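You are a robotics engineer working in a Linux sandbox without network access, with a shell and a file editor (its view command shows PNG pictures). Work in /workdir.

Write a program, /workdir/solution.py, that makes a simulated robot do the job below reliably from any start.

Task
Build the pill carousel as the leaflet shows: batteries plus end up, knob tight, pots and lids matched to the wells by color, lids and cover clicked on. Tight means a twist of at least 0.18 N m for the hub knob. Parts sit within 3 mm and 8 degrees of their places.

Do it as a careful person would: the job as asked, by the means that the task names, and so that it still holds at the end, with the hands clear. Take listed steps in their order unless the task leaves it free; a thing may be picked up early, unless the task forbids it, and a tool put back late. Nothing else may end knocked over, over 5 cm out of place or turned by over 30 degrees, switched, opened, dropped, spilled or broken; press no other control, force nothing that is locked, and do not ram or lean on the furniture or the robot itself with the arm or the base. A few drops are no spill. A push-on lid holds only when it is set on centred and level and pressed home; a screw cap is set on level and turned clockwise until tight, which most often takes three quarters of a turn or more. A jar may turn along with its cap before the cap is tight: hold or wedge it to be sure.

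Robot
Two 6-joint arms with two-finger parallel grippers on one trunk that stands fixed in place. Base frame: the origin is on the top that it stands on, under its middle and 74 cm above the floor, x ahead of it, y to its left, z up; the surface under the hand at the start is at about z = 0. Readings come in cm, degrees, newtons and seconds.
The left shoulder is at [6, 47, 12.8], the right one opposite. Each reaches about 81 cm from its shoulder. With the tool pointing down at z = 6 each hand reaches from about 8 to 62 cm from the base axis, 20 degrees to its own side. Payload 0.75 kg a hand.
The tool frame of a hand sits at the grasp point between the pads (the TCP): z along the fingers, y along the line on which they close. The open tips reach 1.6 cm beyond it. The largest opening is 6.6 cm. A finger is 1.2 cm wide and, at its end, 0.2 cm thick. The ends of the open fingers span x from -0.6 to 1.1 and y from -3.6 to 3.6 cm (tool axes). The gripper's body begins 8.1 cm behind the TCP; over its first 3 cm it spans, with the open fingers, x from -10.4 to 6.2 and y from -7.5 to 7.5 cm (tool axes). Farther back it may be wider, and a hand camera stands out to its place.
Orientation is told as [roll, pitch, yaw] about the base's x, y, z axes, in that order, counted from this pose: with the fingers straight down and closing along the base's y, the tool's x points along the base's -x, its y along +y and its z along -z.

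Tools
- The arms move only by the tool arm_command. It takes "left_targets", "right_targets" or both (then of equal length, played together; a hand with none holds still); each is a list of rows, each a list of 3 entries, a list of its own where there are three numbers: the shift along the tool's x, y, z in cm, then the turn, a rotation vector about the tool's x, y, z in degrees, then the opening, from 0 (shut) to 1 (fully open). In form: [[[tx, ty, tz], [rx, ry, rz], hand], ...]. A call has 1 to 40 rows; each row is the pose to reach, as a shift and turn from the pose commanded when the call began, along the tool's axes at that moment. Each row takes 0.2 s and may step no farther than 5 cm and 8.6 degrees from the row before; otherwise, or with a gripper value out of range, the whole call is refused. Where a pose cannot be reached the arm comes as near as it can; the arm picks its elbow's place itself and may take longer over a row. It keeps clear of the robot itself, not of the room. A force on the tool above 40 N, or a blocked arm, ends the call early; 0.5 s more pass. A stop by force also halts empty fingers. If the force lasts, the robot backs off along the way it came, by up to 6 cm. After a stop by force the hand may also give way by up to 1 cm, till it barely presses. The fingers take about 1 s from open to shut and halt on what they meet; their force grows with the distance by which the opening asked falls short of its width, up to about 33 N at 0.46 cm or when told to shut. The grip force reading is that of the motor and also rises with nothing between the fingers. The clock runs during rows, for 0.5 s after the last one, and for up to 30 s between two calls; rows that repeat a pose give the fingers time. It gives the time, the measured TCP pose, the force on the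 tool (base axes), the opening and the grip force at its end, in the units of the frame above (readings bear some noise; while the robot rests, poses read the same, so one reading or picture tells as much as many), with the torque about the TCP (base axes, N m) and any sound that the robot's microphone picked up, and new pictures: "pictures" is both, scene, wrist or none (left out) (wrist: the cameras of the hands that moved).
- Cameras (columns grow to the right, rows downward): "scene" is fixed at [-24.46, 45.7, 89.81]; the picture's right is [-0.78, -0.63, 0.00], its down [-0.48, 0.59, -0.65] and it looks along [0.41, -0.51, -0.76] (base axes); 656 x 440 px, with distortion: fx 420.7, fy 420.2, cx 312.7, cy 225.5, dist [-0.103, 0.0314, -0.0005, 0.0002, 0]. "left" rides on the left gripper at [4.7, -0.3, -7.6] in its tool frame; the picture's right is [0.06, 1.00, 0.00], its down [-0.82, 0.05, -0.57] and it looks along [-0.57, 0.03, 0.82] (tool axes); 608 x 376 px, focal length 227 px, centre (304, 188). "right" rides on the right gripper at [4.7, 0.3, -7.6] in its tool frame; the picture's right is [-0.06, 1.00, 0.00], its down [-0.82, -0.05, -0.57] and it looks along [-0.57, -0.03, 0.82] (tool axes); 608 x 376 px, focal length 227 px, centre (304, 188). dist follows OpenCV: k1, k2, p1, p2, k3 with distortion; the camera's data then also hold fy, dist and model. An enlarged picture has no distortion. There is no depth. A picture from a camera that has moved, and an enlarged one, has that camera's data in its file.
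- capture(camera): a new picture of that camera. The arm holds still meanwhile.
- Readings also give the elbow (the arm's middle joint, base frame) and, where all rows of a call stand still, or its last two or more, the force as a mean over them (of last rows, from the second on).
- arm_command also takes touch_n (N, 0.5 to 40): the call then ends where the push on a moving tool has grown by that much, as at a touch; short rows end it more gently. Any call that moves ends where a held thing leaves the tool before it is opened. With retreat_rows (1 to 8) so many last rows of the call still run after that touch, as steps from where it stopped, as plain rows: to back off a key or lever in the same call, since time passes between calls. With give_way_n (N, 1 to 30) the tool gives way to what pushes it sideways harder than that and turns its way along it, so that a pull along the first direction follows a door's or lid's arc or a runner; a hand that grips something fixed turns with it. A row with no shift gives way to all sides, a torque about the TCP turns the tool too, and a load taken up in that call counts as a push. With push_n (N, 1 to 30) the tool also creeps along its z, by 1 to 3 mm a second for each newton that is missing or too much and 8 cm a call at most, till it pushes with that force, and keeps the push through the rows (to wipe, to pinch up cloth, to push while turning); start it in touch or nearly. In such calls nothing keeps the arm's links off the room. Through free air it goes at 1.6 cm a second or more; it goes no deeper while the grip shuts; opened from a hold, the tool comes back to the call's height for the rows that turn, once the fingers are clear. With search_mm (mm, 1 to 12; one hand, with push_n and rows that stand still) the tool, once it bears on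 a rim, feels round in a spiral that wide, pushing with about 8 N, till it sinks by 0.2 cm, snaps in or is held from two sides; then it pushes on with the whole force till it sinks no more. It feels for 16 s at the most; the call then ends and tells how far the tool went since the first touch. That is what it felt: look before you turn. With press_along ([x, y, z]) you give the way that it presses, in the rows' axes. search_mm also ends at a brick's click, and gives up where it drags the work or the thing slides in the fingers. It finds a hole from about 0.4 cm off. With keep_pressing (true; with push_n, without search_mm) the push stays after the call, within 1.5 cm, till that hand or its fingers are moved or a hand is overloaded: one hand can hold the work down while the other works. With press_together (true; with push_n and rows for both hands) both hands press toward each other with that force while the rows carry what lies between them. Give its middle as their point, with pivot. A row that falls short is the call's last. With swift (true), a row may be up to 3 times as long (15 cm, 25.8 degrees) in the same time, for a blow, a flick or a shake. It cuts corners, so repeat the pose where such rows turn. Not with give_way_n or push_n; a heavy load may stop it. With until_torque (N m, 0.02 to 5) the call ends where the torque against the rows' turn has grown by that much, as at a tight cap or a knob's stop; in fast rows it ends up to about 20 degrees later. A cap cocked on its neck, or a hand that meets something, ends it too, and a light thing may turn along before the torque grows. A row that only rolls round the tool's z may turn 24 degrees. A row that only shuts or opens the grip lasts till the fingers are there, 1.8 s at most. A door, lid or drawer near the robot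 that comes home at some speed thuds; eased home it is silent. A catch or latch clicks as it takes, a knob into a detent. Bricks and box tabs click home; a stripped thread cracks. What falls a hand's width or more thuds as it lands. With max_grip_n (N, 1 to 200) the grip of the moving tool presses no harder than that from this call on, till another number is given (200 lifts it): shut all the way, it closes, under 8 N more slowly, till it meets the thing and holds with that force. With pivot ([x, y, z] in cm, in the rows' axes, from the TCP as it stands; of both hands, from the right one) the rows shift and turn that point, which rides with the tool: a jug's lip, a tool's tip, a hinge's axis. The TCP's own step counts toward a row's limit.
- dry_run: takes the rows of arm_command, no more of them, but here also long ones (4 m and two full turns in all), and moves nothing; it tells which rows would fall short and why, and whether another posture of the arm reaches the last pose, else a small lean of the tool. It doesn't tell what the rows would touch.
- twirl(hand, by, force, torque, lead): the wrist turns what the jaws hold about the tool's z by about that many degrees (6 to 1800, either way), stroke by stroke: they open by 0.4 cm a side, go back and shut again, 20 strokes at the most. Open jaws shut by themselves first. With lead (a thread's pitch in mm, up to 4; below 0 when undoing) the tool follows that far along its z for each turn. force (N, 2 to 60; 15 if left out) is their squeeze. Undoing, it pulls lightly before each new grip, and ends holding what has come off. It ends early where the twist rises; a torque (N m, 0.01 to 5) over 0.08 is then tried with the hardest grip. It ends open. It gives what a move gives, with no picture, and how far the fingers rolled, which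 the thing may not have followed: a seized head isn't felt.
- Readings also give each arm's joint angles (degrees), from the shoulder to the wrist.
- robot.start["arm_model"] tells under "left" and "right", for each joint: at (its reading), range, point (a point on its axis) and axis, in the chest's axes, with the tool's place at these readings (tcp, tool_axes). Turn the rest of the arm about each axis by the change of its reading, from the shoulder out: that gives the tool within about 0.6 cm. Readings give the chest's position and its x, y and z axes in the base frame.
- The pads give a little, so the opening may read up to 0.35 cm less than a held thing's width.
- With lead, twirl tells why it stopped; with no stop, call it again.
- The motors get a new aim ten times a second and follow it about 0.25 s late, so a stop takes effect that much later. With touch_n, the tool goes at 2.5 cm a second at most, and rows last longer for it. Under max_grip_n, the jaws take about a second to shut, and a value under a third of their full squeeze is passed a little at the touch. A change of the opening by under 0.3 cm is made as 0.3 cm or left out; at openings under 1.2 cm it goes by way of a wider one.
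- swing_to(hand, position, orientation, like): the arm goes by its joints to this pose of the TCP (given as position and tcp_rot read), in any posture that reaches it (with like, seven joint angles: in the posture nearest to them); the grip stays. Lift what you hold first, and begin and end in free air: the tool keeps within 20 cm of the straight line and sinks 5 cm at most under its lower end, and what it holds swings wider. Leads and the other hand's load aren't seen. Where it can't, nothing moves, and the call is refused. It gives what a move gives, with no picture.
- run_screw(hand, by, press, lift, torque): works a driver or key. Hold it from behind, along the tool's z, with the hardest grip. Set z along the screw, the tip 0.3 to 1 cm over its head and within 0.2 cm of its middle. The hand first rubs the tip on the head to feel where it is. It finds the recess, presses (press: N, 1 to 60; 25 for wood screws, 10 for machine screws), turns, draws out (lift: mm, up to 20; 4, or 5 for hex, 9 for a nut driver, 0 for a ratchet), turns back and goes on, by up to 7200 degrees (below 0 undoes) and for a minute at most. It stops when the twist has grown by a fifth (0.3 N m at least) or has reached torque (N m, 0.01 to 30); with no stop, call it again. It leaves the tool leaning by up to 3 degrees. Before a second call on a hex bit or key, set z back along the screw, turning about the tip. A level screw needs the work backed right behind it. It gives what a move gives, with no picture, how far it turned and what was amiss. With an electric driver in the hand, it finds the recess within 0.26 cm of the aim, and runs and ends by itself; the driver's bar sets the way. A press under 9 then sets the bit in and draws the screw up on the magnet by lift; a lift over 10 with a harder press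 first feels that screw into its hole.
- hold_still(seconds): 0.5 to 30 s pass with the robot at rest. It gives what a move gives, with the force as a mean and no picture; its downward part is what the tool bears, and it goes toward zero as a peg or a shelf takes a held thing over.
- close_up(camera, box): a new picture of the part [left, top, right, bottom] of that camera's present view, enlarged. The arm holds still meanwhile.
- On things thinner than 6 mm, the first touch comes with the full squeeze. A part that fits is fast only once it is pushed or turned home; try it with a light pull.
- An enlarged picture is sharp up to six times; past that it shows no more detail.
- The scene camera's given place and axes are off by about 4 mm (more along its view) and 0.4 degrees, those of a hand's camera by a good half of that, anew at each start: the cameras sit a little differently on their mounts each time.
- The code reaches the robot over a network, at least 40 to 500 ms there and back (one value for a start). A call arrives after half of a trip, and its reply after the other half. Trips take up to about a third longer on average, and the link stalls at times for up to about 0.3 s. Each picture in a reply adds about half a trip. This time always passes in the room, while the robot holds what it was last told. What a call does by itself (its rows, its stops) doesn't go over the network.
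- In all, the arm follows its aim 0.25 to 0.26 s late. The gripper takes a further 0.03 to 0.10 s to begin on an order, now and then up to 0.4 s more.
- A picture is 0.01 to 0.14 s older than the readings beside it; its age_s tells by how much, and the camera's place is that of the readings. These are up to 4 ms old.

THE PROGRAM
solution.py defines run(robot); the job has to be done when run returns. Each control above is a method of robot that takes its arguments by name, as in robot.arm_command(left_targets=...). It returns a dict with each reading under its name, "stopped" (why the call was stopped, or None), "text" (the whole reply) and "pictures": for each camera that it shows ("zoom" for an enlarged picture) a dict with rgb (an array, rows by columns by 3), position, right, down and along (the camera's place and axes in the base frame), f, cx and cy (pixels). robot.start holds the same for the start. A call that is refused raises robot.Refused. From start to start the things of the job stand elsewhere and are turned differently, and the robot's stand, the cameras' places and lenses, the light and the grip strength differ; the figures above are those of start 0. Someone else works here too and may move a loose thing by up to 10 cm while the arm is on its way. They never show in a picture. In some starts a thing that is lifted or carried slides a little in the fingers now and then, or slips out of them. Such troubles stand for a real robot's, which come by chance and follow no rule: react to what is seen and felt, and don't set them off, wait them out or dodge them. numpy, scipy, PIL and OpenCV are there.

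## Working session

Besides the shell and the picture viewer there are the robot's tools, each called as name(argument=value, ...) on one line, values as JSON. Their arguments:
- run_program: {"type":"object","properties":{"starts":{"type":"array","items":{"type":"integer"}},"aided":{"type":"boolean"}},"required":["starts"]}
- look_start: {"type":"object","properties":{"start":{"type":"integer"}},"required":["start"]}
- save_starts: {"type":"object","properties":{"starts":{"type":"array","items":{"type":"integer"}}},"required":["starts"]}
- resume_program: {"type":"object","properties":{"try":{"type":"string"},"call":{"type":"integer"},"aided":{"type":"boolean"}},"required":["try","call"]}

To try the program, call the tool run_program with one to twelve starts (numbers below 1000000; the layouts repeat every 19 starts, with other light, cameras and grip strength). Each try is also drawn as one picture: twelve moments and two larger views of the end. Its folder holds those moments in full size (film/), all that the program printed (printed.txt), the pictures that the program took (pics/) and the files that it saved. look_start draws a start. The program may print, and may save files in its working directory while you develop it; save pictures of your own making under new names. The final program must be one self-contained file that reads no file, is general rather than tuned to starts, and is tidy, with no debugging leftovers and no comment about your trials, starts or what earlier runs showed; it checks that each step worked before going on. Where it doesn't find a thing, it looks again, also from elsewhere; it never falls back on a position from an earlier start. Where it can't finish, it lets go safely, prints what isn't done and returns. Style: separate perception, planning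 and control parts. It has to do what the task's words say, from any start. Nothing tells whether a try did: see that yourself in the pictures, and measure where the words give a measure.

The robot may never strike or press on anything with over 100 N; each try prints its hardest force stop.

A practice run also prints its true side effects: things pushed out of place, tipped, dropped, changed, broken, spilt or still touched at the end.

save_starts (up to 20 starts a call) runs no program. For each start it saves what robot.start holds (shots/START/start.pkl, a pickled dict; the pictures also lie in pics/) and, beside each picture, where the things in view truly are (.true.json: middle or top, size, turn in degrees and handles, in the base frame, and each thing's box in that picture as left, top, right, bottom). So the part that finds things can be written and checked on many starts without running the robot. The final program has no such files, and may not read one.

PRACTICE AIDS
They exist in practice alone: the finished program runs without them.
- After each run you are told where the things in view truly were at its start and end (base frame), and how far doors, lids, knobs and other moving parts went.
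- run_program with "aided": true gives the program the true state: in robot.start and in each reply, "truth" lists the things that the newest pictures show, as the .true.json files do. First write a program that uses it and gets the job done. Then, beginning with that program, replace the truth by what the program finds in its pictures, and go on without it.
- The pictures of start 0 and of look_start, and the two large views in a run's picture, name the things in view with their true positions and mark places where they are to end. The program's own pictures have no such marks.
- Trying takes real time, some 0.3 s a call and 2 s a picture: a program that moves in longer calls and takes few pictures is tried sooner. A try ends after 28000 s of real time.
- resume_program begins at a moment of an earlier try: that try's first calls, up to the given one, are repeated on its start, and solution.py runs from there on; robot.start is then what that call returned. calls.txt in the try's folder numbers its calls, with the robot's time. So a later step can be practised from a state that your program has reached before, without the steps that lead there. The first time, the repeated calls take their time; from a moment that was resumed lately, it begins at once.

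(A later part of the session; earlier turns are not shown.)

```bash
cd /workdir; sed -n 1130,1660p solution.py; tail -22 solution.py
```

```text
        redness = [np.median(view.sample(view.lab, view.project(end + 0.8 * UP))[:, 1]) for end in ends]
        flip = pose(turn([180, 0, 0]), [0, 0, BATTERY.height]) if redness[0] > redness[1] else UPRIGHT
        return [frame @ flip for frame in frames]

    def calibrate(self, part, views):
        """Learn the arms' and cameras' errors and colour casts from the views that show enough of a large part."""
        for view in views:
            share = share_in_sight(self.correct(view), part.kind.shape, self.world.pose_of(part))
            if share > 0.35 and self.observe(view, part, 3.0, VAGUE, (-4, 0, 4)):
                skin = visible_skin(self.correct(view), part.kind, self.world.pose_of(part))
                if len(skin) > 8:
                    white = np.median(view.sample(view.rgb, view.project(skin)), axis=0) / GREYS[part.kind]
                    self.whites[view.source].append(white / white.mean())

    def measure_hold(self, view, margin):
        """Take in how the held part sits between the fingers; tells whether it shows there."""
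        hold, tool = self.world.hold, self.tool_of(self.correct(view))
        view.blockers.pop()
        frame, pads = view.camera @ hold.gripped, carry(tool, [0, 0, TIP - 0.5])
        strays = [pose(None, pads - drop * UP) @ pose(turn(swing * tool[:3, 1])) @ shifted(frame, -pads)
                  for swing in (-30, -20, -10, 0, 10, 20, 30) for drop in (0, 0.8)]
        fit, firm = verify(view, hold.part.kind.shape, frame, self.around(hold.part, frame), strays, margin)
        if fit.support < 0.36:
            return False
        hold.seen = inverse(view.camera) @ fit.pose
        if not firm or np.linalg.norm(fit.pose[:3, 3] - frame[:3, 3]) > 0.35:
            hold.gripped = hold.seen
        return True

    def measure_seated(self, view, part):
        """The pose of a part that has just been let go, or None if it doesn't show where it was left."""
        frame = self.world.pose_of(part)
        strays = [shifted(frame, lift * UP) for lift in (0, 0.7, 1.4, 2.1)]
        fit, firm = verify(self.correct(view), part.kind.shape, frame, self.around(part, frame), strays)
        if fit.support < 0.42:
            return None
        if firm and self.belief.see(view, part, fit) < GATE:
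            return self.world.pose_of(part)
        return fit.pose


# ======================================================================================
# Planning: which hand takes a part, how it is turned, and which way it goes.
# ======================================================================================

PRECISE_STRETCH, FULL_STRETCH = 58.6, 59.8
LEANS, ODD_LEANS, STEEP_LEANS = (0, 10, 20, 28, -10), (36, -20, -30), (53, 60, -30, -38)
RELAY_COST = 3.0
PLAY = (0.9, 0.6, 0.35)


@dataclass(frozen=True)
class Way:
    """How a part is held: by which hand, at what lean, and how far beside and above the usual place."""
    hand: str
    lean: float = 0.0
    beside: float = 0.0
    above: float = 0.0

    @property
    def cost(self):
        return abs(self.lean) / 10 + (self.lean < 0) + abs(self.beside) / 3 + 2 * self.above


@dataclass
class Grasp:
    """One end of a move: the tool's pose, and how far each finger stands off the part while open."""
    cost: float = math.inf
    tool: np.ndarray = None
    play: float = 0.0


@dataclass
class Move:
    """`stop` is a resting pose on the way to the seat, or None if the move ends there."""
    hand: str = ''
    take: Grasp = None
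    leave: Grasp = None
    stop: np.ndarray = None
    cost: float = math.inf


def bearing(hand, frame):
    return heading(frame[:3, 3] - shoulder(hand))


def tool_yaw(tool):
    return heading(tool[:3, 1]) - 90


def lean_of(tool):
    return math.degrees(math.atan2(-tool[2, 0], -tool[2, 2]))


def twist_of(hand, tool):
    return wrap(tool_yaw(tool) - bearing(hand, tool))


def around(hand, radius, angle, z, lean=0.0):
    """A tool pose that points away from the shoulder; positive angles are on the arm's outer side."""
    angle *= SIDES[hand]
    return pose(pointing(angle, lean), [*(shoulder(hand)[:2] + radius * spin(2, angle)[:2, 0]), z])


def within_reach(hand, tool):
    wrist = tool[:3, 3] - HAND * tool[:3, 2] - shoulder(hand)
    excess = math.hypot(*wrist[:2]) - math.sqrt(max(FULL_STRETCH ** 2 - wrist[2] ** 2, 0))
    return shifted(tool, -max(excess, 0) * unit(wrist * [1, 1, 0]))


def grip_pose(kind, point, yaw, way):
    """The tool's pose with the fingertips' pads at this point."""
    axes = pointing(yaw, way.lean)
    pads = [0 if kind is KNOB else 0.2, 0, TIP - 0.15 - 0.5 * math.sin(math.radians(abs(way.lean)))]
    return pose(axes, point + spin(2, yaw) @ [way.beside, 0, way.above] - axes @ pads)


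def grip_point(kind, frame, lean):
    """Where the fingertips' pads go; on a lying part that is below its axis, as far as the hand's lean allows."""
    if is_lying(frame):
        rise = min(abs(lean) / 100 - 0.3, max(1.15 - kind.radius, 0))
        return carry(frame, [0, 0, 0.62 * kind.height]) + rise * UP
    return carry(frame, [0, 0, kind.height - kind.bite + 0.15])


def cheapest(options):
    return min(options, key=lambda option: option.cost)


class Planner:
    """`failed` holds the grasps that have been tried in vain since the last one that worked."""

    def __init__(self, world):
        self.world, self.failed = world, []

    def obstacles(self, near, within, but=()):
        return [(FIXTURES, UPRIGHT), *self.world.solids(near, within, but)]

    def grasp_at(self, hand, kind, tool, obstacles):
        """What it costs to bring the hand down to this pose and to open or shut it there."""
        raised = shifted(tool, 3 * UP)
        joints = joints_for(hand, tool)
        if stretch(hand, raised) > PRECISE_STRETCH or (joints < LEAST_JOINTS).any() or (joints > MOST_JOINTS).any():
            return Grasp()
        cramp = max(18 - np.linalg.norm((tool[:3, 3] - HAND * tool[:3, 2] - shoulder(hand))[:2]), 0)
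        strain = max(stretch(hand, raised) - 54, 0) ** 2 / 20 + cramp ** 2 / 20 + abs(twist_of(hand, tool)) / 150
        strain += max(25 - joints[4], 0) / 20
        strain += 6 * sum(distance(tool, other) < 1 and angle_apart(tool, other) < 12 for other in self.failed)
        best = Grasp()
        for play in PLAY:
            points, needs = hand_points(min(kind.width + 2 * play, WIDEST))
            low = carry(tool, points)
            spare = room_about(np.r_[low, low + 6 * UP], obstacles) - np.tile(needs, 2)
            spare[:len(low)] += (low[:, 2] < 0.6) * 0.3
            berth = self.berth(hand, tool, points)
            cost = strain + PLAY[0] - play + 4 * max(0.5 - spare.min(), 0) + 4 * max(1.2 - berth, 0)
            if spare.min() > 0 and berth > -0.7 and cost < best.cost:
                best = Grasp(cost, tool, play)
            if (spare.min() > 0.5 and berth > 1.2) or spare.min() < -0.8:
                break
        return best

    def berth(self, hand, tool, points):
        """How far these points of a hand stay from the space about the arm's foot that the robot refuses to enter."""
        if distance(tool, pose(None, shoulder(hand))) > 28:
            return math.inf
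        return KEEP_OUT.distances(carry(tool_at(hand, self.world.belief.read_joints(hand, tool)), points)).min()

    def grasps(self, part, frame, way):
        """The grasps of a part at this pose, by their yaw relative to it."""
        obstacles = self.obstacles(frame[:3, 3], 16, [part])
        if part.kind is COVER:
            yaws = yaw_of(frame) + np.array([90, 270])
        elif is_tipped(frame):
            yaws = heading(frame[:3, 2]) + np.array([0, 180])
        else:
            yaws = yaw_of(frame) + np.arange(0, 360, 15)
        tools = [grip_pose(part.kind, grip_point(part.kind, frame, way.lean), yaw, way) for yaw in yaws]
        return [self.grasp_at(way.hand, part.kind, tool, obstacles) for tool in tools]

    def release(self, hand, part, held, goal):
        """The cheapest way to leave a part, held as it is, at its goal."""
        obstacles = self.obstacles(goal[:3, 3], 16, [part])
        step = 360 if part.kind is WHEEL or is_lying(goal) else part.kind.period or 15
        tools = [spun(goal, yaw) @ inverse(held) for yaw in np.arange(0, 360, step)]
        return cheapest(self.grasp_at(hand, part.kind, tool, obstacles) for tool in tools)

    @staticmethod
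    def pair(kind, way, takes, leaves):
        """The cheapest move from these grasps at its two ends; the wheel must be held the same way at both."""
        pairs = zip(takes, leaves) if kind is WHEEL else [(cheapest(takes), cheapest(leaves))]
        return cheapest(Move(way.hand, take, leave, None, take.cost + leave.cost + way.cost) for take, leave in pairs)

    def takes(self, part, frame, leans):
        """The possible grasps of a part at this pose with these leans, each with its hand, the cheapest first."""
        ways = itertools.starmap(Way, itertools.product(SIDES, leans))
        options = [(take, way.hand) for way in ways for take in self.grasps(part, frame, way)]
        return sorted((option for option in options if option[0].cost < math.inf), key=lambda option: option[0].cost)

    def raising_takes(self, part, frame):
        """The grasps of a lying part that lean toward its foot so far that it can be stood up."""
        options = self.takes(part, frame, STEEP_LEANS)
        return [(take, hand) for take, hand in options if take.tool[:3, 2] @ frame[:3, 2] < 0]

    def aside(self, hand, part, held, attitude, take=Grasp(0.0)):
        """The cheapest move that leaves a held part on the free table; if lying, then where it can be stood up from."""
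        best, yaws = Move(hand), range(0, 360, 45 if is_lying(attitude) else 360)
        for spot, yaw in itertools.product(self.free_spots(part, hand, count=12), yaws):
            rest = spun(spot, yaw) @ attitude
            leave = self.release(hand, part, held, rest)
            effort = leave.cost
            if is_lying(rest) and effort < math.inf:
                effort += min((take.cost for take, _ in self.raising_takes(part, rest)), default=math.inf)
            best = cheapest([best, Move(hand, take, leave, rest, take.cost + effort + RELAY_COST * is_lying(rest))])
            if effort < 1:
                break
        return best

    def onward(self, hand, part, held, goal, regrip):
        """The move for a part that is in the hand: to its goal if that can be, else to where it can be gripped anew."""
        askew = part.kind is KNOB and (angle_between(held[:3, 2], -UP) > 4 or abs(held[0, 3]) > 0.5)
        leave = Grasp() if regrip or askew else self.release(hand, part, held, goal)
        if leave.cost < math.inf and angle_between(leave.tool[:3, 2], -UP) < 35 and lean_of(leave.tool) > -15:
            return Move(hand, Grasp(0.0), leave, None, leave.cost)
        return cheapest(self.aside(hand, part, held, attitude) for attitude in part.kind.attitudes)

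    def righting(self, part):
        """The next move that gets a tipped part on its foot; a lying one may first go to where the hand can lean."""
        start = self.world.pose_of(part)
        plain = self.takes(part, start, LEANS + ODD_LEANS)
        for attitude, takes in ((UPRIGHT, self.raising_takes(part, start) if is_lying(start) else plain),
                                (part.kind.tipped(90), plain)):
            moves = [self.aside(hand, part, inverse(take.tool) @ start, attitude, take) for take, hand in takes[:4]]
            best = cheapest([Move(), *moves])
            if best.cost < math.inf:
                break
        return best

    def move(self, part, goal):
        """The next move that brings a part toward its goal, by way of a free spot if that is better."""
        kind, start = part.kind, self.world.pose_of(part)
        if is_tipped(start):
            return self.righting(part)
        direct = [Way(hand, lean) for hand in SIDES for lean in ((0,) if kind is KNOB else LEANS)]
        makeshift = itertools.product(SIDES, LEANS + ODD_LEANS, *(((0, -2.8, 2.8), (0, 0.9)) if kind is COVER else ()))
        takes = {way: self.grasps(part, start, way) for way in itertools.starmap(Way, makeshift)}
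        leaves = {way: self.grasps(part, goal, way) for way in direct}
        best = cheapest(self.pair(kind, way, takes[way], leaves[way]) for way in direct)
        first, second = (min(ends, key=lambda way: cheapest(ends[way]).cost + way.cost) for ends in (takes, leaves))
        least = cheapest(takes[first]).cost + first.cost + cheapest(leaves[second]).cost + second.cost
        for spot in self.free_spots(part, first.hand, second.hand) if least + RELAY_COST < best.cost else ():
            move = self.pair(kind, first, takes[first], self.grasps(part, spot, first))
            onward = self.pair(kind, second, self.grasps(part, spot, second), leaves[second])
            if move.cost + onward.cost + RELAY_COST < best.cost:
                best = Move(move.hand, move.take, move.leave, spot, move.cost + onward.cost + RELAY_COST)
        return best

    def handle(self, lids):
        """The easiest move that takes hold of one of these lids, and that lid."""
        options = []
        for way, lid in itertools.product((Way(hand, lean) for hand in SIDES for lean in (0, 20)), lids):
            take = cheapest(self.grasps(lid, self.world.pose_of(lid), way))
            options.append((Move(way.hand, take, take, None, take.cost + way.cost), lid))
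        return min(options, key=lambda option: option[0].cost)

    def free_spots(self, part, *hands, count=6):
        """Resting poses on the free table that these hands reach with ease, the best first."""
        grid = np.array([(x, y, 0) for x in np.arange(6, 50, 1.5) for y in np.arange(-45, 46, 1.5)])
        room = self.world.room_at(grid, [part]) - part.kind.radius
        spans = np.array([np.linalg.norm(grid[:, :2] - shoulder(hand)[:2], axis=1) for hand in hands])
        high = room_about(grid + 9 * UP, self.obstacles(grid.mean(0), 70, [part]))
        merit = (np.minimum(room, 4) + 0.3 * np.minimum(high, 8)
                 - 0.5 * np.maximum(spans - 49, 0).sum(0) - 0.3 * np.maximum(22 - spans, 0).sum(0)
                 - 0.02 * np.linalg.norm(grid - self.world.pose_of(part)[:3, 3], axis=1))
        spots = []
        for k in np.argsort(-merit):
            spot = pose(None, grid[k])
            if room[k] > 1.2 and len(spots) < count and all(distance(spot, other) > 4 for other in spots):
                spots.append(spun(spot, np.mean([bearing(hand, spot) for hand in hands]) + 90))
        return spots

    @staticmethod
    def viewpoints(middle):
        """Hands and their poses for looking at a place from three sides, and then at the table around it."""
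        grid = sorted((np.array(place, float) for place in itertools.product((10, 26, 42, 58), range(-63, 64, 18))),
                      key=lambda place: np.linalg.norm(place - middle))
        for place, twist in [(middle, 0), (middle, 70), (middle, -70)] + [(place, 0) for place in grid]:
            hand = 'left' if place[1] > 0 else 'right'
            away = place - shoulder(hand)[:2]
            if np.linalg.norm(away) > 8:
                yaw, reach = heading(away) + twist, np.linalg.norm(away)
                axes = pointing(yaw, np.clip(1.5 * (reach - 50), 0, 18) * (twist == 0))
                spot = shoulder(hand)[:2] + unit(away) * np.clip(reach - 4 * (twist == 0), 17, 48)
                yield hand, pose(axes, [*spot, 17])

    def route(self, hand, start, goal, gap, load=None):
        """Tool poses from start to goal. The hand doesn't swing round while it leans steeply: the wrist could flip."""
        eased = [pose(pointing(tool_yaw(tool), 20), tool[:3, 3] + 3 * UP)
                 for tool in (start, goal) if lean_of(tool) > 40]
        stops = [start, *eased, goal]
        return [tool for a, b in zip(stops, stops[1:]) for tool in self.leg(hand, a, b, gap, load)]

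    def leg(self, hand, start, goal, gap, load):
        """Tool poses from start to goal that keep the hand, and the points of its load, clear of everything."""
        points, needs = hand_points(gap)
        if load is not None:
            points, needs = np.r_[points, load], np.r_[needs, np.full(len(load), 0.1)]
        middle = (start[:3, 3] + goal[:3, 3]) / 2
        obstacles = [(KEEP_OUT, UPRIGHT), *self.obstacles(middle, distance(start, goal) / 2 + 30)]
        best, lifts = (-math.inf, None), sorted((0, 2, 4, 6, 8, 11, 14, 18, 22, abs(goal[2, 3] - start[2, 3])))
        for lift, bow in itertools.product(lifts, (0, None, 0.25, -0.25)):
            path = self.arch(hand, start, goal, min(start[2, 3], goal[2, 3]) + lift, bow)
            room = room_about(np.vstack([carry(tool, points) for tool in path]), obstacles).reshape(len(path), -1)
            first, last = (room[[0, -1]] - needs).min(1)
            gone = np.r_[0, np.cumsum(np.linalg.norm(np.diff([tool[:3, 3] for tool in path], axis=0), axis=1))]
            wanted = needs + np.minimum(1.6, np.minimum(first + 0.15 * gone, last + 0.15 * (gone[-1] - gone)))[:, None]
            midway = path[len(path) // 3:-len(path) // 3]
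            cramped = max(0, 15 - min(distance(tool, pose(None, shoulder(hand))) for tool in midway))
            merit = ((room - wanted) / (0.25 + np.maximum(room, 0) / 2)).min() - 0.1 * cramped
            if merit > best[0] + 0.05:
                best = (merit, path)
            if merit > -0.1:
                break
        return best[1]

    @staticmethod
    def arch(hand, start, goal, height, bow):
        """A path that rises to a height, crosses and comes down.

        It bulges by `bow` times its length or, without one, curves about the shoulder.
        """
        ends, foot = np.array([start[:3, 3], goal[:3, 3]]), shoulder(hand) * [1, 1, 0]
        radii = np.linalg.norm(ends[:, :2] - foot[:2], axis=1)
        bearings = [bearing(hand, tool) for tool in (start, goal)]
        twists = [twist_of(hand, tool) for tool in (start, goal)]
        leans = [turn_vector(spin(2, -tool_yaw(tool)) @ tool[:3, :3] @ TOOL_DOWN) for tool in (start, goal)]
        span = max(distance(start, goal), abs(twists[1] - twists[0]) / 5, np.linalg.norm(leans[1] - leans[0]) / 4, 1.0)
        path = []
        for t in np.linspace(0, 1, int(span / 1.5) + 2):
            straight = ends[0] + t * (ends[1] - ends[0])
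            curved = foot + np.interp(t, (0, 1), radii) * spin(2, np.interp(t, (0, 1), bearings))[:, 0]
            place = curved if bow is None else straight + bow * math.sin(math.pi * t) * np.cross(UP, ends[1] - ends[0])
            yaw = heading(place - foot) + np.interp(t, (0, 1), twists)
            axes = spin(2, yaw) @ turn(leans[0] + t * (leans[1] - leans[0])) @ TOOL_DOWN
            path.append(pose(axes, [*place[:2], height if height > min(ends[:, 2]) else straight[2]]))
        for k, tool in enumerate(path):
            along = span * k / (len(path) - 1)
            tool[2, 3] = max(tool[2, 3], start[2, 3] - 0.7 * along, goal[2, 3] - 0.7 * (span - along))
        path = [start, *steps_between(start, path[0], 1.5), *path[1:], *steps_between(path[-1], goal, 1.5)]
        return [start, *(within_reach(hand, tool) for tool in path[1:-1]), goal]


# ======================================================================================
# Control: moving an arm with soft, sticky joints to where it is truly wanted.
# ======================================================================================

STIFFNESS = np.radians([43, 265, 227, 37, 37, 22])
SHOULDER_JOINT, WRIST_JOINTS = 1, [3, 4]


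class Mishap(Exception):
    """Something went otherwise than planned; the step can be tried again."""


class Link:
    """The line to the robot; it keeps the latest readings and the sounds heard."""

    def __init__(self, robot):
        self.robot, self.readings, self.sounds = robot, robot.start, ''

    def call(self, name, **arguments):
        try:
            reply = getattr(self.robot, name)(**arguments)
        except self.robot.Refused as refusal:
            raise Mishap(f'refused: {refusal}') from refusal
        if 'left_position' in reply:
            self.readings = reply
        self.sounds += ''.join(re.findall(r'heard:.*', reply['text']))
        return reply

    def heard_click(self):
        return bool(re.search('snap|click', self.sounds))


class Arm:
    """`aim` is the commanded pose, `read` the one that the motors tell and `tool` the true one.

    A joint rests anywhere in a band about its aim plus its sag. To turn it, the aim leads by the band's half
    width; to keep it still, the aim goes to the band's middle. Rows only tell changes of the aim, so their
    small errors add up: `drift` counts the calls since the aim was last set outright.
    """

    def __init__(self, link, belief, hand):
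        self.link, self.belief, self.hand = link, belief, hand
        self.aim, self.drift, self.opening, self.bias = self.read, math.inf, WIDEST, np.zeros(6)

    def reading(self, name):
        return self.link.readings[f'{self.hand}_{name}']

    @property
    def read(self):
        return pose(Rotation.from_euler('xyz', self.reading('tcp_rot'), degrees=True).as_matrix() @ TOOL_DOWN,
                    self.reading('position'))

    @property
    def joints(self):
        return joints_for(self.hand, self.read)

    @property
    def tool(self):
        return self.belief.true_tool(self.hand, self.read)

    @property
    def gap(self):
        return self.reading('finger_gap')

    def still(self, joints):
        """The aim at which the joints rest at these angles."""
        return joints - 0.46 * gravity_load(self.hand, joints) - self.bias

    def band(self, joints):
        return 0.22 + 0.245 * np.abs(gravity_load(self.hand, joints))

    def take_charge(self):
        """In free air, tell the arm outright to be where it is, so that its aim is known."""
        aim = tool_at(self.hand, self.still(self.joints))
        self.link.call('swing_to', hand=self.hand, position=aim[:3, 3].tolist(), like=self.reading('joint angles'),
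                       orientation=Rotation.from_matrix(aim[:3, :3] @ TOOL_DOWN).as_euler('xyz', degrees=True).tolist())
        self.aim, self.drift = aim, 0

    def targets(self, rows):
        opening = min(self.opening / WIDEST, 1.0)
        return {f'{self.hand}_targets': [[shift.tolist(), vector.tolist(), opening] for shift, vector in rows]}

    def reaches(self, tool):
        """Whether the robot would let the hand go straight to this pose."""
        move = inverse(self.aim) @ tool_at(self.hand, self.still(self.belief.read_joints(self.hand, tool)))
        reply = self.link.call('dry_run', **self.targets([(move[:3, 3], turn_vector(move[:3, :3]))]))
        return 'fall short' not in reply['text']

    def send(self, rows, end, **options):
        """One call with these shifts and turns, which leave the aim at the pose `end`."""
        reply = self.link.call('arm_command', **self.targets(rows), **options)
        if reply['stopped'] or 'out of reach' in reply['text']:
            self.aim, self.drift = tool_at(self.hand, self.still(self.joints)), math.inf
            raise Mishap(reply['stopped'] or f'the {self.hand} arm fell short')
        self.aim, self.drift = end, self.drift + 1

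    def play(self, aims, **options):
        """Send aims that are given as joint angles."""
        poses = []
        for joints in aims:
            poses += steps_between(poses[-1] if poses else self.aim, tool_at(self.hand, joints), 4.8, 8.4)
        while poses:
            rows = [(move[:3, 3], turn_vector(move[:3, :3])) for move in inverse(self.aim) @ np.array(poses[:40])]
            rows = list(itertools.takewhile(lambda row: np.linalg.norm(row[1]) < 165, rows))
            self.send(rows, poses[len(rows) - 1], **options)
            poses = poses[len(rows):]

    def lead(self, path, **options):
        """Bring the joints through these angles and keep them at the last ones."""
        path = np.array([self.joints, *path])
        ahead, behind = (np.clip(np.arange(1, len(path)) + k, 0, len(path) - 1) for k in (1, -3))
        ways = np.clip((path[ahead] - path[behind]) / 0.15, -1, 1)
        aims = [self.still(joints) + way * self.band(joints) for joints, way in zip(path[1:], ways)]
        self.play([*aims, aims[-1], aims[-1], self.still(path[-1])], **options)
        return self.joints - path[-1]

    def follow(self, tools, **options):
        return self.lead([self.belief.read_joints(self.hand, tool) for tool in tools], **options)

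    def slide(self, *goals, pace=0.6):
        """Go straight from pose to pose."""
        self.follow([tool for a, b in zip([self.tool, *goals], goals) for tool in steps_between(a, b, pace)])

    def travel(self, path, pace):
        """Follow a path through free air at up to `pace` cm a row, starting and ending gently."""
        lengths = [max(np.linalg.norm(b[:3, 3] - a[:3, 3]), pace * angle_apart(a, b) / 7.5, 1e-6)
                   for a, b in zip(path, path[1:])]
        marks, tools, gone = np.r_[0, np.cumsum(lengths)], [], 0.0
        while gone < marks[-1]:
            gone = min(marks[-1], gone + min(pace, 0.8 + 0.5 * gone, 0.5 + 0.35 * (marks[-1] - gone)))
            k = min(np.searchsorted(marks, gone, side='right'), len(path) - 1)
            tools.append(between(path[k - 1], path[k], (gone - marks[k - 1]) / lengths[k - 1]))
        miss = self.follow(tools)
        if self.drift < math.inf:
            self.bias += 0.15 * np.clip(miss, -0.5, 0.5) * [0, 1, 1, 0, 1, 0]
        if self.drift > 10:
            with contextlib.suppress(Mishap):
                self.take_charge()

    def point_at(self, joints, point):
        """Where a point of the tool truly is when the motors tell these angles."""
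        return carry(tool_at(self.hand, joints + self.belief.joint_error(self.hand, joints)), point)

    def dipped(self, joints, point, z):
        """The angles after the shoulder alone has brought a point of the tool to this height."""
        joints = joints.copy()
        for _ in range(2):
            now = self.point_at(joints, point)
            joints[SHOULDER_JOINT] += math.degrees((now[2] - z) / np.linalg.norm((now - shoulder(self.hand))[:2]))
        return joints

    def dip(self, point, z):
        """Raise or lower a point of the tool by the shoulder alone, which hardly lets it stray sideways."""
        start, goal = self.joints, self.dipped(self.joints, point, z)
        lead = np.sign(goal - start) * self.band(goal)
        aims = np.tile(joints_for(self.hand, self.aim), (7, 1))
        moving = [self.still(start + share * (goal - start)) + lead for share in (0, 0.35, 0.7, 1, 1, 1)]
        aims[:, SHOULDER_JOINT] = np.array([*moving, self.still(goal)])[:, SHOULDER_JOINT]
        self.play(aims)

    def line_up(self, point, target, tolerance, tries=6):
        """Turn the wrist until a dip would bring a point of the tool to the target; tells how far off it stays."""
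        for attempt in range(tries + 1):
            joints = self.joints
            there = self.dipped(joints, point, target[2])
            miss = (self.point_at(there, point) - target)[:2]
            if np.linalg.norm(miss) < tolerance * (1 + 0.12 * attempt) or attempt == tries:
                return float(np.linalg.norm(miss))
            reach = np.array([self.point_at(self.dipped(there + step, point, target[2]), point)
                              - self.point_at(there, point) for step in np.eye(6)[WRIST_JOINTS]])[:, :2].T
            change = np.zeros(6)
            change[WRIST_JOINTS] = -np.linalg.solve(reach, miss)
            change[WRIST_JOINTS] *= np.abs(change[WRIST_JOINTS]) * np.linalg.norm(reach, axis=0) > 0.5 * tolerance
            self.shake(joints + change, np.sign(change))

    def shake(self, joints, ways):
        """Rock the chosen joints about these angles, ever less, so that they stick in the band's middle."""
        middle = np.where(ways, self.still(joints), joints_for(self.hand, self.aim))
        self.play([middle + ways * swing for swing in (0.9, -0.9, 0.8, -0.7, 0.6, -0.5, 0.4, -0.3, 0)])
                self.load.state, self.world.hold = 'lost', None

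    def withdraw(self):
        """Let go of whatever is held and take both hands away."""
        for _ in range(5):
            with contextlib.suppress(Mishap):
                if self.world.hold:
                    self.put_away()
                for hand in sorted(set(SIDES) - self.parked):
                    self.park(hand)
                return


def run(robot):
    job = Builder(robot)
    try:
        job.build()
        print('The carousel is built.')
    except Exception as trouble:
        left = [str(part) for part, _ in job.steps() if part.state != 'fitted']
        print(f'Stopped: {trouble}. Not fitted: {", ".join(left) or "nothing"}.')
    job.withdraw()
```

run_program(starts=[179,180,181,190,191,192,195,196,197,198])

```text
start 179: the program ran to its end; ended at 1430 s after 649 calls; force stops 0; side effects: none; picture: runs/051_start179/film.png
truly, at the start (base frame, cm): carousel base middle [32.5, -14.1, 3.5], turned -90.0 degrees; battery middle [30.5, 38.4, 2.5], turned 121.0 degrees; pill pot middle [9.0, -21.4, 1.7], turned -177.0 degrees; pill pot middle [18.7, -54.8, 1.7], turned -15.0 degrees; pill pot middle [29.8, -52.4, 1.7], turned -113.0 degrees; pill pot middle [12.2, -34.1, 1.7], turned -179.0 degrees; pill pot middle [23.4, -45.0, 1.7], turned -114.0 degrees; pill pot middle [22.6, -36.0, 1.7], turned -88.0 degrees; pill pot middle [30.8, -32.7, 1.7], turned -167.0 degrees; brass bushing middle [22.7, 5.5, 1.9], turned -119.0 degrees; day wheel middle [39.6, 14.9, 1.8], turned -62.0 degrees; pill pot lid middle [47.9, -58.2, 0.6], turned -95.0 degrees; pill pot lid middle [47.7, -41.1, 0.6], turned -105.0 degrees; pill pot lid middle [38.0, -32.4, 0.6], turned -102.0 degrees; pill pot lid middle [38.6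, -49.9, 0.6], turned -81.0 degrees; pill pot lid middle [48.0, -33.9, 0.6], turned 152.0 degrees
truly, at the end (base frame, cm): carousel base middle [32.4, -14.2, 3.5], turned -90.0 degrees; pill pot middle [27.7, -11.0, 4.5], turned 120.0 degrees; pill pot middle [30.1, -6.1, 4.5], turned -1.0 degrees; pill pot middle [35.5, -4.9, 4.5], turned 5.0 degrees; pill pot middle [39.8, -8.5, 4.5], turned 90.0 degrees; pill pot middle [39.7, -14.0, 4.5], turned -54.0 degrees; pill pot middle [35.3, -17.3, 4.5], turned 17.0 degrees; pill pot middle [29.9, -16.1, 4.5], turned -170.0 degrees; day wheel middle [34.0, -11.1, 4.2], turned -91.0 degrees; pill pot lid middle [27.7, -11.0, 5.9], turned 12.0 degrees; pill pot lid middle [30.1, -6.1, 5.9], turned -62.0 degrees; pill pot lid middle [35.5, -4.9, 5.9], turned 151.0 degrees; pill pot lid middle [39.8, -8.5, 5.9], turned 7.0 degrees; pill pot lid middle [39.7, -14.0, 5.9], turned -165.0 degrees; pill pot lid middle [35.3, -17.3, 5.9], turned 13.0 degrees; pill pot lid middle [29.9, -16.1, 5.9], turned 34.0 degrees
Setback with the battery: the battery does not show between the fingers.
Setback with the battery: the battery does not show between the fingers.
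Setback with the battery: the battery does not show between the fingers.
Setback with the battery: the battery does not show between the fingers.
Setback with the battery: the battery does not show between the fingers.
Setback with the battery: the battery is not where it was.
The carousel is built.

start 180: the program ran to its end; ended at 1469 s after 662 calls; force stops 0; side effects: none; picture: runs/051_start180/film.png
truly, at the start (base frame, cm): carousel base middle [32.5, 5.9, 3.5], turned -90.0 degrees; battery middle [22.5, 34.2, 2.5], turned 6.0 degrees; battery middle [7.8, 33.6, 2.5], turned 84.0 degrees; pill pot middle [14.5, -13.5, 1.7], turned -111.0 degrees; pill pot middle [19.3, -40.2, 1.7], turned -44.0 degrees; pill pot middle [31.5, -29.2, 1.7], turned 170.0 degrees; pill pot middle [14.3, -26.2, 1.7], turned -111.0 degrees; pill pot middle [20.8, -13.8, 1.7], turned -70.0 degrees; pill pot middle [28.3, -21.6, 1.7], turned -85.0 degrees; pill pot middle [31.3, -12.0, 1.7], turned -112.0 degrees; brass bushing middle [36.5, 52.4, 1.9], turned -1.0 degrees; day wheel middle [40.3, 34.2, 1.8], turned -79.0 degrees; pill pot lid middle [33.5, -45.3, 0.6], turned 161.0 degrees; pill pot lid middle [45.6, -26.0, 0.6], turned -89.0 degrees; pill pot lid middle [46.4, -12.7, 0.6], turned 47.0 degrees; pill pot lid middle [39.0, -33.4, 0.6], turned -73.0 degrees
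truly, at the end (base frame, cm): carousel base middle [32.5, 6.0, 3.5], turned -90.0 degrees; pill pot middle [35.6, 15.2, 4.5], turned -147.0 degrees; pill pot middle [39.8, 11.7, 4.5], turned -53.0 degrees; pill pot middle [39.7, 6.0, 4.5], turned -58.0 degrees; pill pot middle [35.2, 2.8, 4.5], turned -13.0 degrees; pill pot middle [29.9, 4.1, 4.5], turned -100.0 degrees; day wheel middle [34.0, 9.0, 4.2], turned -91.0 degrees; pill pot lid middle [27.6, 9.2, 5.9], turned -170.0 degrees; pill pot lid middle [30.2, 14.2, 5.9], turned 5.0 degrees; pill pot lid middle [35.6, 15.2, 5.9], turned 144.0 degrees; pill pot lid middle [39.8, 11.7, 5.9], turned 16.0 degrees; pill pot lid middle [39.7, 6.0, 5.9], turned 12.0 degrees; pill pot lid middle [35.2, 2.7, 6.1], turned 42.0 degrees; pill pot lid middle [29.9, 4.1, 5.9], turned 15.0 degrees; battery cover middle [34.0, -4.5, 5.7], turned 90.0 degrees; hub knob middle [34.0, 9.1, 7.1], turned 77.0 degrees
The carousel is built.

start 181: the program ran to its end; ended at 1398 s after 630 calls; force stops 0; side effects: none; picture: runs/051_start181/film.png
truly, at the start (base frame, cm): carousel base middle [30.7, -0.7, 3.5], turned -89.0 degrees; battery middle [8.7, 9.8, 2.5], turned 16.0 degrees; battery middle [19.9, 41.9, 2.5], turned -106.0 degrees; pill pot middle [14.2, -16.2, 1.7], turned -41.0 degrees; pill pot middle [25.1, -51.2, 1.7], turned 47.0 degrees; pill pot middle [26.5, -38.4, 1.7], turned -113.0 degrees; pill pot middle [1.8, -28.4, 1.7], turned 10.0 degrees; pill pot middle [23.1, -22.0, 1.7], turned -104.0 degrees; pill pot middle [14.4, -28.3, 1.7], turned -20.0 degrees; pill pot middle [31.5, -18.9, 1.7], turned -65.0 degrees; brass bushing middle [46.0, 7.9, 1.9], turned 175.0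 degrees; day wheel middle [38.7, 26.6, 1.8], turned -177.0 degrees; pill pot lid middle [40.3, -47.9, 0.6], turned -35.0 degrees; pill pot lid middle [46.0, -27.2, 0.6], turned -113.0 degrees; pill pot lid middle [38.5, -20.0, 0.6], turned -96.0 degrees; pill pot lid middle [30.2, -28.0, 0.6], turned -67.0 degrees
truly, at the end (base frame, cm): carousel base middle [30.6, -0.6, 3.5], turned -88.0 degrees; pill pot middle [25.7, 2.4, 4.5], turned -85.0 degrees; pill pot middle [27.9, 7.4, 4.5], turned -176.0 degrees; pill pot middle [33.3, 9.0, 4.5], turned -55.0 degrees; pill pot middle [37.7, 5.7, 4.5], turned -107.0 degrees; pill pot middle [38.0, 0.0, 4.5], turned -102.0 degrees; pill pot middle [33.7, -3.5, 4.5], turned 57.0 degrees; pill pot middle [28.2, -2.6, 4.5], turned -78.0 degrees; brass bushing middle [32.1, 2.6, 4.3], turned 164.0 degrees; day wheel middle [32.1, 2.6, 4.2], turned -88.0 degrees; pill pot lid middle [25.7, 2.4, 5.9], turned 57.0 degrees; pill pot lid middle [27.9, 7.4, 5.9], turned -95.0 degrees; pill pot lid middle [33.3, 9.0, 5.9], turned 25.0 degrees; pill pot lid middle [37.7, 5.7, 5.9], turned -5.0 degrees; pill pot lid middle [38.0, 0.0, 5.9], turned -12.0 degrees; pill pot lid middle [33.7, -3.5, 5.9], turned -53.0 degrees
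The carousel is built.

start 190: the program ran to its end; ended at 1337 s after 635 calls; force stops 0; side effects: none; picture: runs/051_start190/film.png
truly, at the start (base frame, cm): carousel base middle [24.3, 0.3, 3.5], turned -89.0 degrees; battery middle [7.4, 32.0, 2.5], turned -8.0 degrees; battery middle [18.6, 44.8, 2.5], turned 54.0 degrees; pill pot middle [4.7, -12.6, 1.7], turned -177.0 degrees; pill pot middle [24.3, -51.5, 1.7], turned 61.0 degrees; pill pot middle [25.1, -35.3, 1.7], turned -51.0 degrees; pill pot middle [16.4, -35.0, 1.7], turned 18.0 degrees; pill pot middle [26.8, -29.0, 1.7], turned -95.0 degrees; pill pot middle [9.3, -21.4, 1.7], turned -71.0 degrees; pill pot middle [19.8, -17.4, 1.7], turned -73.0 degrees; brass bushing middle [6.8, -3.4, 1.9], turned 101.0 degrees; day wheel middle [32.5, 27.1, 1.8], turned -80.0 degrees; pill pot lid middle [35.2, -50.2, 0.6], turned -17.0 degrees; pill pot lid middle [47.2, -27.7, 0.6], turned -124.0 degrees; pill pot lid middle [30.8, -18.9, 0.6], turned -98.0 degrees; pill pot lid middle [33.9, -35.7, 0.6], turned -82.0 degrees
truly, at the end (base frame, cm): carousel base middle [24.3, 0.3, 3.5], turned -89.0 degrees; pill pot middle [19.5, 3.2, 4.5], turned 139.0 degrees; pill pot middle [21.7, 8.3, 4.5], turned -164.0 degrees; pill pot middle [27.1, 9.7, 4.5], turned -5.0 degrees; pill pot middle [31.5, 6.2, 4.5], turned -177.0 degrees; pill pot middle [31.6, 0.7, 4.5], turned -79.0 degrees; pill pot middle [27.3, -2.9, 4.5], turned -27.0 degrees; pill pot middle [21.9, -1.8, 4.5], turned -57.0 degrees; day wheel middle [25.8, 3.4, 4.2], turned -89.0 degrees; pill pot lid middle [19.5, 3.2, 5.9], turned 75.0 degrees; pill pot lid middle [21.7, 8.3, 5.9], turned -98.0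 degrees; pill pot lid middle [27.1, 9.7, 5.9], turned -38.0 degrees; pill pot lid middle [31.5, 6.2, 5.9], turned -39.0 degrees; pill pot lid middle [31.6, 0.7, 5.9], turned 20.0 degrees; pill pot lid middle [27.3, -2.9, 5.9], turned 176.0 degrees; pill pot lid middle [21.9, -1.8, 5.9], turned 41.0 degrees
Setback with the orange lid: the orange lid is not where it was.
The carousel is built.

start 191: the program ran to its end; ended at 1596 s after 711 calls; force stops 0; side effects: none; picture: runs/051_start191/film.png
truly, at the start (base frame, cm): carousel base middle [36.0, 10.3, 3.5], turned 3.0 degrees; battery middle [27.6, 29.9, 2.5], turned -125.0 degrees; battery middle [8.6, 14.0, 2.5], turned -106.0 degrees; pill pot middle [25.9, -8.3, 1.7], turned -116.0 degrees; pill pot middle [33.8, -49.1, 1.7], turned -66.0 degrees; pill pot middle [25.7, -33.3, 1.7], turned -75.0 degrees; pill pot middle [6.8, -22.0, 1.7], turned -132.0 degrees; pill pot middle [33.1, -21.7, 1.7], turned -82.0 degrees; pill pot middle [23.1, -20.0, 1.7], turned -118.0 degrees; pill pot middle [30.7, -15.7, 1.7], turned -80.0 degrees; brass bushing middle [17.1, 39.6, 1.9], turned -168.0 degrees; day wheel middle [41.3, 37.0, 1.8], turned -180.0 degrees; pill pot lid middle [32.4, -36.8, 0.6], turned -170.0 degrees; pill pot lid middle [57.8, -19.8, 0.6], turned -114.0 degrees; pill pot lid middle [39.7, -10.0, 0.6], turned -126.0 degrees; pill pot lid middle [41.3, -38.0, 0.6], turned -72.0 degrees
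truly, at the end (base frame, cm): carousel base middle [36.0, 10.4, 3.5], turned 3.0 degrees; battery middle [46.3, 14.3, 4.9], turned -151.0 degrees; pill pot middle [33.0, 5.4, 4.5], turned -84.0 degrees; pill pot middle [28.0, 7.5, 4.5], turned -4.0 degrees; pill pot middle [26.6, 13.0, 4.5], turned -57.0 degrees; pill pot middle [29.9, 17.4, 4.5], turned -132.0 degrees; pill pot middle [35.4, 17.6, 4.5], turned -5.0 degrees; pill pot middle [39.0, 13.4, 4.5], turned 4.0 degrees; pill pot middle [38.0, 8.0, 4.5], turned -2.0 degrees; day wheel middle [32.9, 11.7, 4.2], turned 2.0 degrees; pill pot lid middle [33.0, 5.4, 5.9], turned -62.0 degrees; pill pot lid middle [28.0, 7.5, 5.9], turned -52.0 degrees; pill pot lid middle [26.6, 13.0, 5.9], turned -121.0 degrees; pill pot lid middle [29.9, 17.4, 5.9], turned -24.0 degrees; pill pot lid middle [35.3, 17.6, 6.1], turned 20.0 degrees; pill pot lid middle [39.0, 13.4, 5.9], turned -32.0 degrees
The carousel is built.

start 192: the program ran to its end; ended at 1252 s after 610 calls; force stops 0; side effects: none; picture: runs/051_start192/film.png
truly, at the start (base frame, cm): carousel base middle [25.9, 3.9, 3.5], turned -16.0 degrees; battery middle [37.3, 50.1, 2.5], turned -100.0 degrees; battery middle [8.7, 27.2, 2.5], turned 142.0 degrees; pill pot middle [12.7, -17.8, 1.7], turned 50.0 degrees; pill pot middle [12.4, -34.3, 1.7], turned 123.0 degrees; pill pot middle [31.2, -29.3, 1.7], turned -61.0 degrees; pill pot middle [23.6, -35.9, 1.7], turned 128.0 degrees; pill pot middle [31.2, -22.7, 1.7], turned -95.0 degrees; pill pot middle [21.8, -24.8, 1.7], turned -170.0 degrees; pill pot middle [30.5, -15.6, 1.7], turned 26.0 degrees; brass bushing middle [57.1, 39.8, 1.9], turned -12.0 degrees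; day wheel middle [40.9, 33.2, 1.8], turned -74.0 degrees; pill pot lid middle [36.9, -41.3, 0.6], turned 180.0 degrees; pill pot lid middle [45.9, -19.0, 0.6], turned -108.0 degrees; pill pot lid middle [38.5, -15.0, 0.6], turned -96.0 degrees; pill pot lid middle [41.3, -30.5, 0.6], turned 156.0 degrees
truly, at the end (base frame, cm): carousel base middle [25.8, 4.0, 3.5], turned -16.0 degrees; pill pot middle [21.4, 0.1, 4.5], turned 83.0 degrees; pill pot middle [17.2, 3.8, 4.5], turned 120.0 degrees; pill pot middle [17.6, 9.4, 4.5], turned -63.0 degrees; pill pot middle [22.2, 12.7, 4.5], turned -144.0 degrees; pill pot middle [27.5, 10.9, 4.5], turned 10.0 degrees; pill pot middle [29.6, 5.8, 4.5], turned 160.0 degrees; pill pot middle [26.8, 1.0, 4.5], turned -19.0 degrees; brass bushing middle [23.2, 6.4, 4.3], turned -58.0 degrees; day wheel middle [23.2, 6.3, 4.2], turned -17.0 degrees; pill pot lid middle [21.4, 0.1, 5.9], turned -91.0 degrees; pill pot lid middle [17.2, 3.8, 5.9], turned -35.0 degrees; pill pot lid middle [17.6, 9.4, 6.1], turned -81.0 degrees; pill pot lid middle [22.2, 12.7, 5.9], turned 95.0 degrees; pill pot lid middle [27.5, 10.9, 5.9], turned 21.0 degrees; pill pot lid middle [29.6, 5.8, 5.9], turned -80.0 degrees
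Setback with the orange pot: the fingers missed the orange pot.
The carousel is built.

start 195: the program ran to its end; ended at 1551 s after 630 calls; force stops 0; side effects: none; picture: runs/051_start195/film.png
truly, at the start (base frame, cm): carousel base middle [37.6, -5.8, 3.5], turned 87.0 degrees; battery middle [24.1, 43.3, 2.5], turned 3.0 degrees; battery middle [17.9, 35.4, 2.5], turned -162.0 degrees; pill pot middle [25.1, -26.7, 1.7], turned 163.0 degrees; pill pot middle [28.1, -47.8, 1.7], turned -58.0 degrees; pill pot middle [31.6, -39.6, 1.7], turned -86.0 degrees; pill pot middle [22.8, -38.4, 1.7], turned 3.0 degrees; pill pot middle [31.2, -32.0, 1.7], turned -83.0 degrees; pill pot middle [6.0, -18.7, 1.7], turned -108.0 degrees; pill pot middle [31.0, -26.0, 1.7], turned -90.0 degrees; brass bushing middle [21.1, -16.6, 1.9], turned 76.0 degrees; day wheel middle [39.1, 25.6, 1.8], turned -61.0 degrees; pill pot lid middle [36.9, -50.4, 0.6], turned 46.0 degrees; pill pot lid middle [53.5, -31.2, 0.6], turned -113.0 degrees; pill pot lid middle [36.8, -23.7, 0.6], turned 92.0 degrees; pill pot lid middle [38.0, -41.9, 0.6], turned -92.0 degrees
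truly, at the end (base frame, cm): carousel base middle [37.5, -5.8, 3.5], turned 86.0 degrees; pill pot middle [42.1, -9.1, 4.5], turned 159.0 degrees; pill pot middle [39.5, -14.0, 4.5], turned -51.0 degrees; pill pot middle [34.0, -14.9, 4.5], turned 0.0 degrees; pill pot middle [29.9, -11.3, 4.5], turned 29.0 degrees; pill pot middle [30.1, -5.7, 4.5], turned -55.0 degrees; pill pot middle [34.6, -2.5, 4.5], turned 114.0 degrees; pill pot middle [39.9, -4.0, 4.5], turned -64.0 degrees; day wheel middle [35.8, -8.8, 4.2], turned 87.0 degrees; pill pot lid middle [42.1, -9.1, 5.9], turned 103.0 degrees; pill pot lid middle [39.5, -14.0, 5.9], turned -85.0 degrees; pill pot lid middle [34.0, -14.9, 5.9], turned 134.0 degrees; pill pot lid middle [29.9, -11.3, 5.9], turned -5.0 degrees; pill pot lid middle [30.1, -5.7, 5.9], turned 38.0 degrees; pill pot lid middle [34.6, -2.5, 5.9], turned 47.0 degrees; pill pot lid middle [39.9, -4.0, 5.9], turned 64.0 degrees
Setback with the battery: stopped in row 7 (left hand): the held thing left the tool; the commanded pose is now the measured one.
Setback with the purple lid: the purple lid is not where it was.
The carousel is built.

start 196: the program ran to its end; ended at 1688 s after 676 calls; force stops 0; side effects: none; picture: runs/051_start196/film.png
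truly, at the start (base frame, cm): carousel base middle [32.3, 5.4, 3.5], turned -90.0 degrees; battery middle [32.0, 56.2, 2.5], turned 170.0 degrees; battery middle [25.4, 49.7, 2.5], turned -120.0 degrees; pill pot middle [19.6, -12.9, 1.7], turned -61.0 degrees; pill pot middle [21.7, -43.3, 1.7], turned 146.0 degrees; pill pot middle [30.8, -29.8, 1.7], turned 144.0 degrees; pill pot middle [23.5, -29.7, 1.7], turned 34.0 degrees; pill pot middle [30.4, -22.5, 1.7], turned -85.0 degrees; pill pot middle [19.0, -19.6, 1.7], turned -70.0 degrees; pill pot middle [29.2, -13.2, 1.7], turned -46.0 degrees; brass bushing middle [19.9, 40.2, 1.9], turned 21.0 degrees; day wheel middle [39.7, 33.2, 1.8], turned -73.0 degrees; pill pot lid middle [46.7, -39.4, 0.6], turned 160.0 degrees; pill pot lid middle [49.7, -20.9, 0.6], turned -137.0 degrees; pill pot lid middle [36.0, -12.7, 0.6], turned -178.0 degrees; pill pot lid middle [37.5, -29.7, 0.6], turned -99.0 degrees
truly, at the end (base frame, cm): carousel base middle [32.3, 5.5, 3.5], turned -90.0 degrees; pill pot middle [27.4, 8.7, 4.5], turned -77.0 degrees; pill pot middle [29.9, 13.7, 4.5], turned -109.0 degrees; pill pot middle [35.3, 14.7, 4.5], turned -171.0 degrees; pill pot middle [39.6, 11.3, 4.5], turned 122.0 degrees; pill pot middle [39.5, 5.7, 4.5], turned -71.0 degrees; pill pot middle [35.1, 2.2, 4.5], turned -11.0 degrees; pill pot middle [29.7, 3.5, 4.5], turned -31.0 degrees; day wheel middle [33.8, 8.6, 4.2], turned -91.0 degrees; pill pot lid middle [27.4, 8.7, 5.9], turned -157.0 degrees; pill pot lid middle [29.9, 13.7, 5.9], turned -47.0 degrees; pill pot lid middle [35.3, 14.7, 5.9], turned -131.0 degrees; pill pot lid middle [39.6, 11.3, 5.9], turned -25.0 degrees; pill pot lid middle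 [39.5, 5.6, 6.1], turned -52.0 degrees; pill pot lid middle [35.1, 2.2, 5.9], turned 108.0 degrees; pill pot lid middle [29.7, 3.5, 5.9], turned -50.0 degrees
The carousel is built.

start 197: the program ran to its end; ended at 1478 s after 635 calls; force stops 0; side effects: none; picture: runs/051_start197/film.png
truly, at the start (base frame, cm): carousel base middle [37.3, -4.5, 3.5], turned 0.0 degrees; battery middle [19.0, 19.3, 2.5], turned -99.0 degrees; battery middle [24.0, 33.4, 2.5], turned 130.0 degrees; pill pot middle [18.6, -15.4, 1.7], turned 45.0 degrees; pill pot middle [18.9, -55.3, 1.7], turned 101.0 degrees; pill pot middle [30.2, -42.0, 1.7], turned -94.0 degrees; pill pot middle [31.7, -28.7, 1.7], turned -84.0 degrees; pill pot middle [22.5, -33.4, 1.7], turned 59.0 degrees; pill pot middle [24.8, -22.5, 1.7], turned 146.0 degrees; brass bushing middle [31.5, 45.8, 1.9], turned 5.0 degrees; day wheel middle [41.0, 23.5, 1.8], turned -65.0 degrees; pill pot lid middle [42.1, -54.0, 0.6], turned -100.0 degrees; pill pot lid middle [48.0, -33.3, 0.6], turned -104.0 degrees; pill pot lid middle [42.6, -22.2, 0.6], turned -89.0 degrees; pill pot lid middle [39.0, -42.8, 0.6], turned -94.0 degrees; pill pot lid middle [49.0, -21.6, 0.6], turned -171.0 degrees
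truly, at the end (base frame, cm): carousel base middle [37.3, -4.6, 3.5], turned 0.0 degrees; pill pot middle [34.6, -9.5, 4.5], turned 94.0 degrees; pill pot middle [29.5, -7.3, 4.5], turned -157.0 degrees; pill pot middle [28.0, -2.0, 4.5], turned -88.0 degrees; pill pot middle [31.2, 2.5, 4.5], turned -140.0 degrees; pill pot middle [36.8, 2.9, 4.5], turned -77.0 degrees; pill pot middle [40.4, -1.4, 4.5], turned 59.0 degrees; pill pot middle [39.5, -6.8, 4.5], turned 103.0 degrees; brass bushing middle [34.2, -3.1, 4.3], turned -52.0 degrees; day wheel middle [34.2, -3.1, 4.2], turned 3.0 degrees; pill pot lid middle [34.6, -9.5, 5.9], turned -112.0 degrees; pill pot lid middle [29.5, -7.3, 5.9], turned -55.0 degrees; pill pot lid middle [28.0, -2.0, 5.9], turned -39.0 degrees; pill pot lid middle [31.2, 2.5, 5.9], turned -43.0 degrees; pill pot lid middle [36.8, 2.9, 6.1], turned -94.0 degrees; pill pot lid middle [40.4, -1.4, 5.9], turned 92.0 degrees
Setback with the wheel: the fingers missed the wheel.
The carousel is built.

start 198: the program ran to its end; ended at 1216 s after 609 calls; force stops 0; side effects: none; picture: runs/051_start198/film.png
truly, at the start (base frame, cm): carousel base middle [32.5, -14.1, 3.5], turned -90.0 degrees; battery middle [30.5, 38.4, 2.5], turned 121.0 degrees; battery middle [13.0, 31.0, 2.5], turned 100.0 degrees; pill pot middle [9.0, -21.4, 1.7], turned -177.0 degrees; pill pot middle [18.6, -54.8, 1.7], turned -15.0 degrees; pill pot middle [29.8, -52.4, 1.7], turned -113.0 degrees; pill pot middle [12.2, -34.1, 1.7], turned -179.0 degrees; pill pot middle [23.4, -45.0, 1.7], turned -114.0 degrees; pill pot middle [22.6, -36.0, 1.7], turned -88.0 degrees; pill pot middle [30.8, -32.7, 1.7], turned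 -167.0 degrees; brass bushing middle [22.8, 5.5, 1.9], turned -119.0 degrees; day wheel middle [39.6, 14.9, 1.8], turned -62.0 degrees; pill pot lid middle [47.8, -58.2, 0.6], turned -95.0 degrees; pill pot lid middle [47.7, -41.1, 0.6], turned -105.0 degrees; pill pot lid middle [38.0, -32.5, 0.6], turned -102.0 degrees; pill pot lid middle [38.6, -49.9, 0.6], turned -81.0 degrees
truly, at the end (base frame, cm): carousel base middle [32.5, -14.1, 3.5], turned -90.0 degrees; pill pot middle [27.7, -10.8, 4.5], turned 121.0 degrees; pill pot middle [30.3, -5.9, 4.5], turned 1.0 degrees; pill pot middle [35.8, -4.8, 4.5], turned 4.0 degrees; pill pot middle [40.0, -8.4, 4.5], turned 89.0 degrees; pill pot middle [39.8, -13.9, 4.5], turned -54.0 degrees; pill pot middle [35.4, -17.2, 4.5], turned 15.0 degrees; pill pot middle [30.0, -15.9, 4.5], turned -170.0 degrees; day wheel middle [34.1, -10.9, 4.2], turned -92.0 degrees; pill pot lid middle [27.7, -10.8, 5.9], turned 8.0 degrees; pill pot lid middle [30.3, -5.9, 5.9], turned -78.0 degrees; pill pot lid middle [35.8, -4.8, 5.9], turned 150.0 degrees; pill pot lid middle [40.0, -8.4, 5.9], turned 6.0 degrees; pill pot lid middle [39.8, -13.9, 5.9], turned 166.0 degrees; pill pot lid middle [35.4, -17.2, 5.9], turned -3.0 degrees; pill pot lid middle [30.0, -15.9, 5.9], turned 34.0 degrees
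Setback with the cover: the cover is not where it was.
The carousel is built.
```

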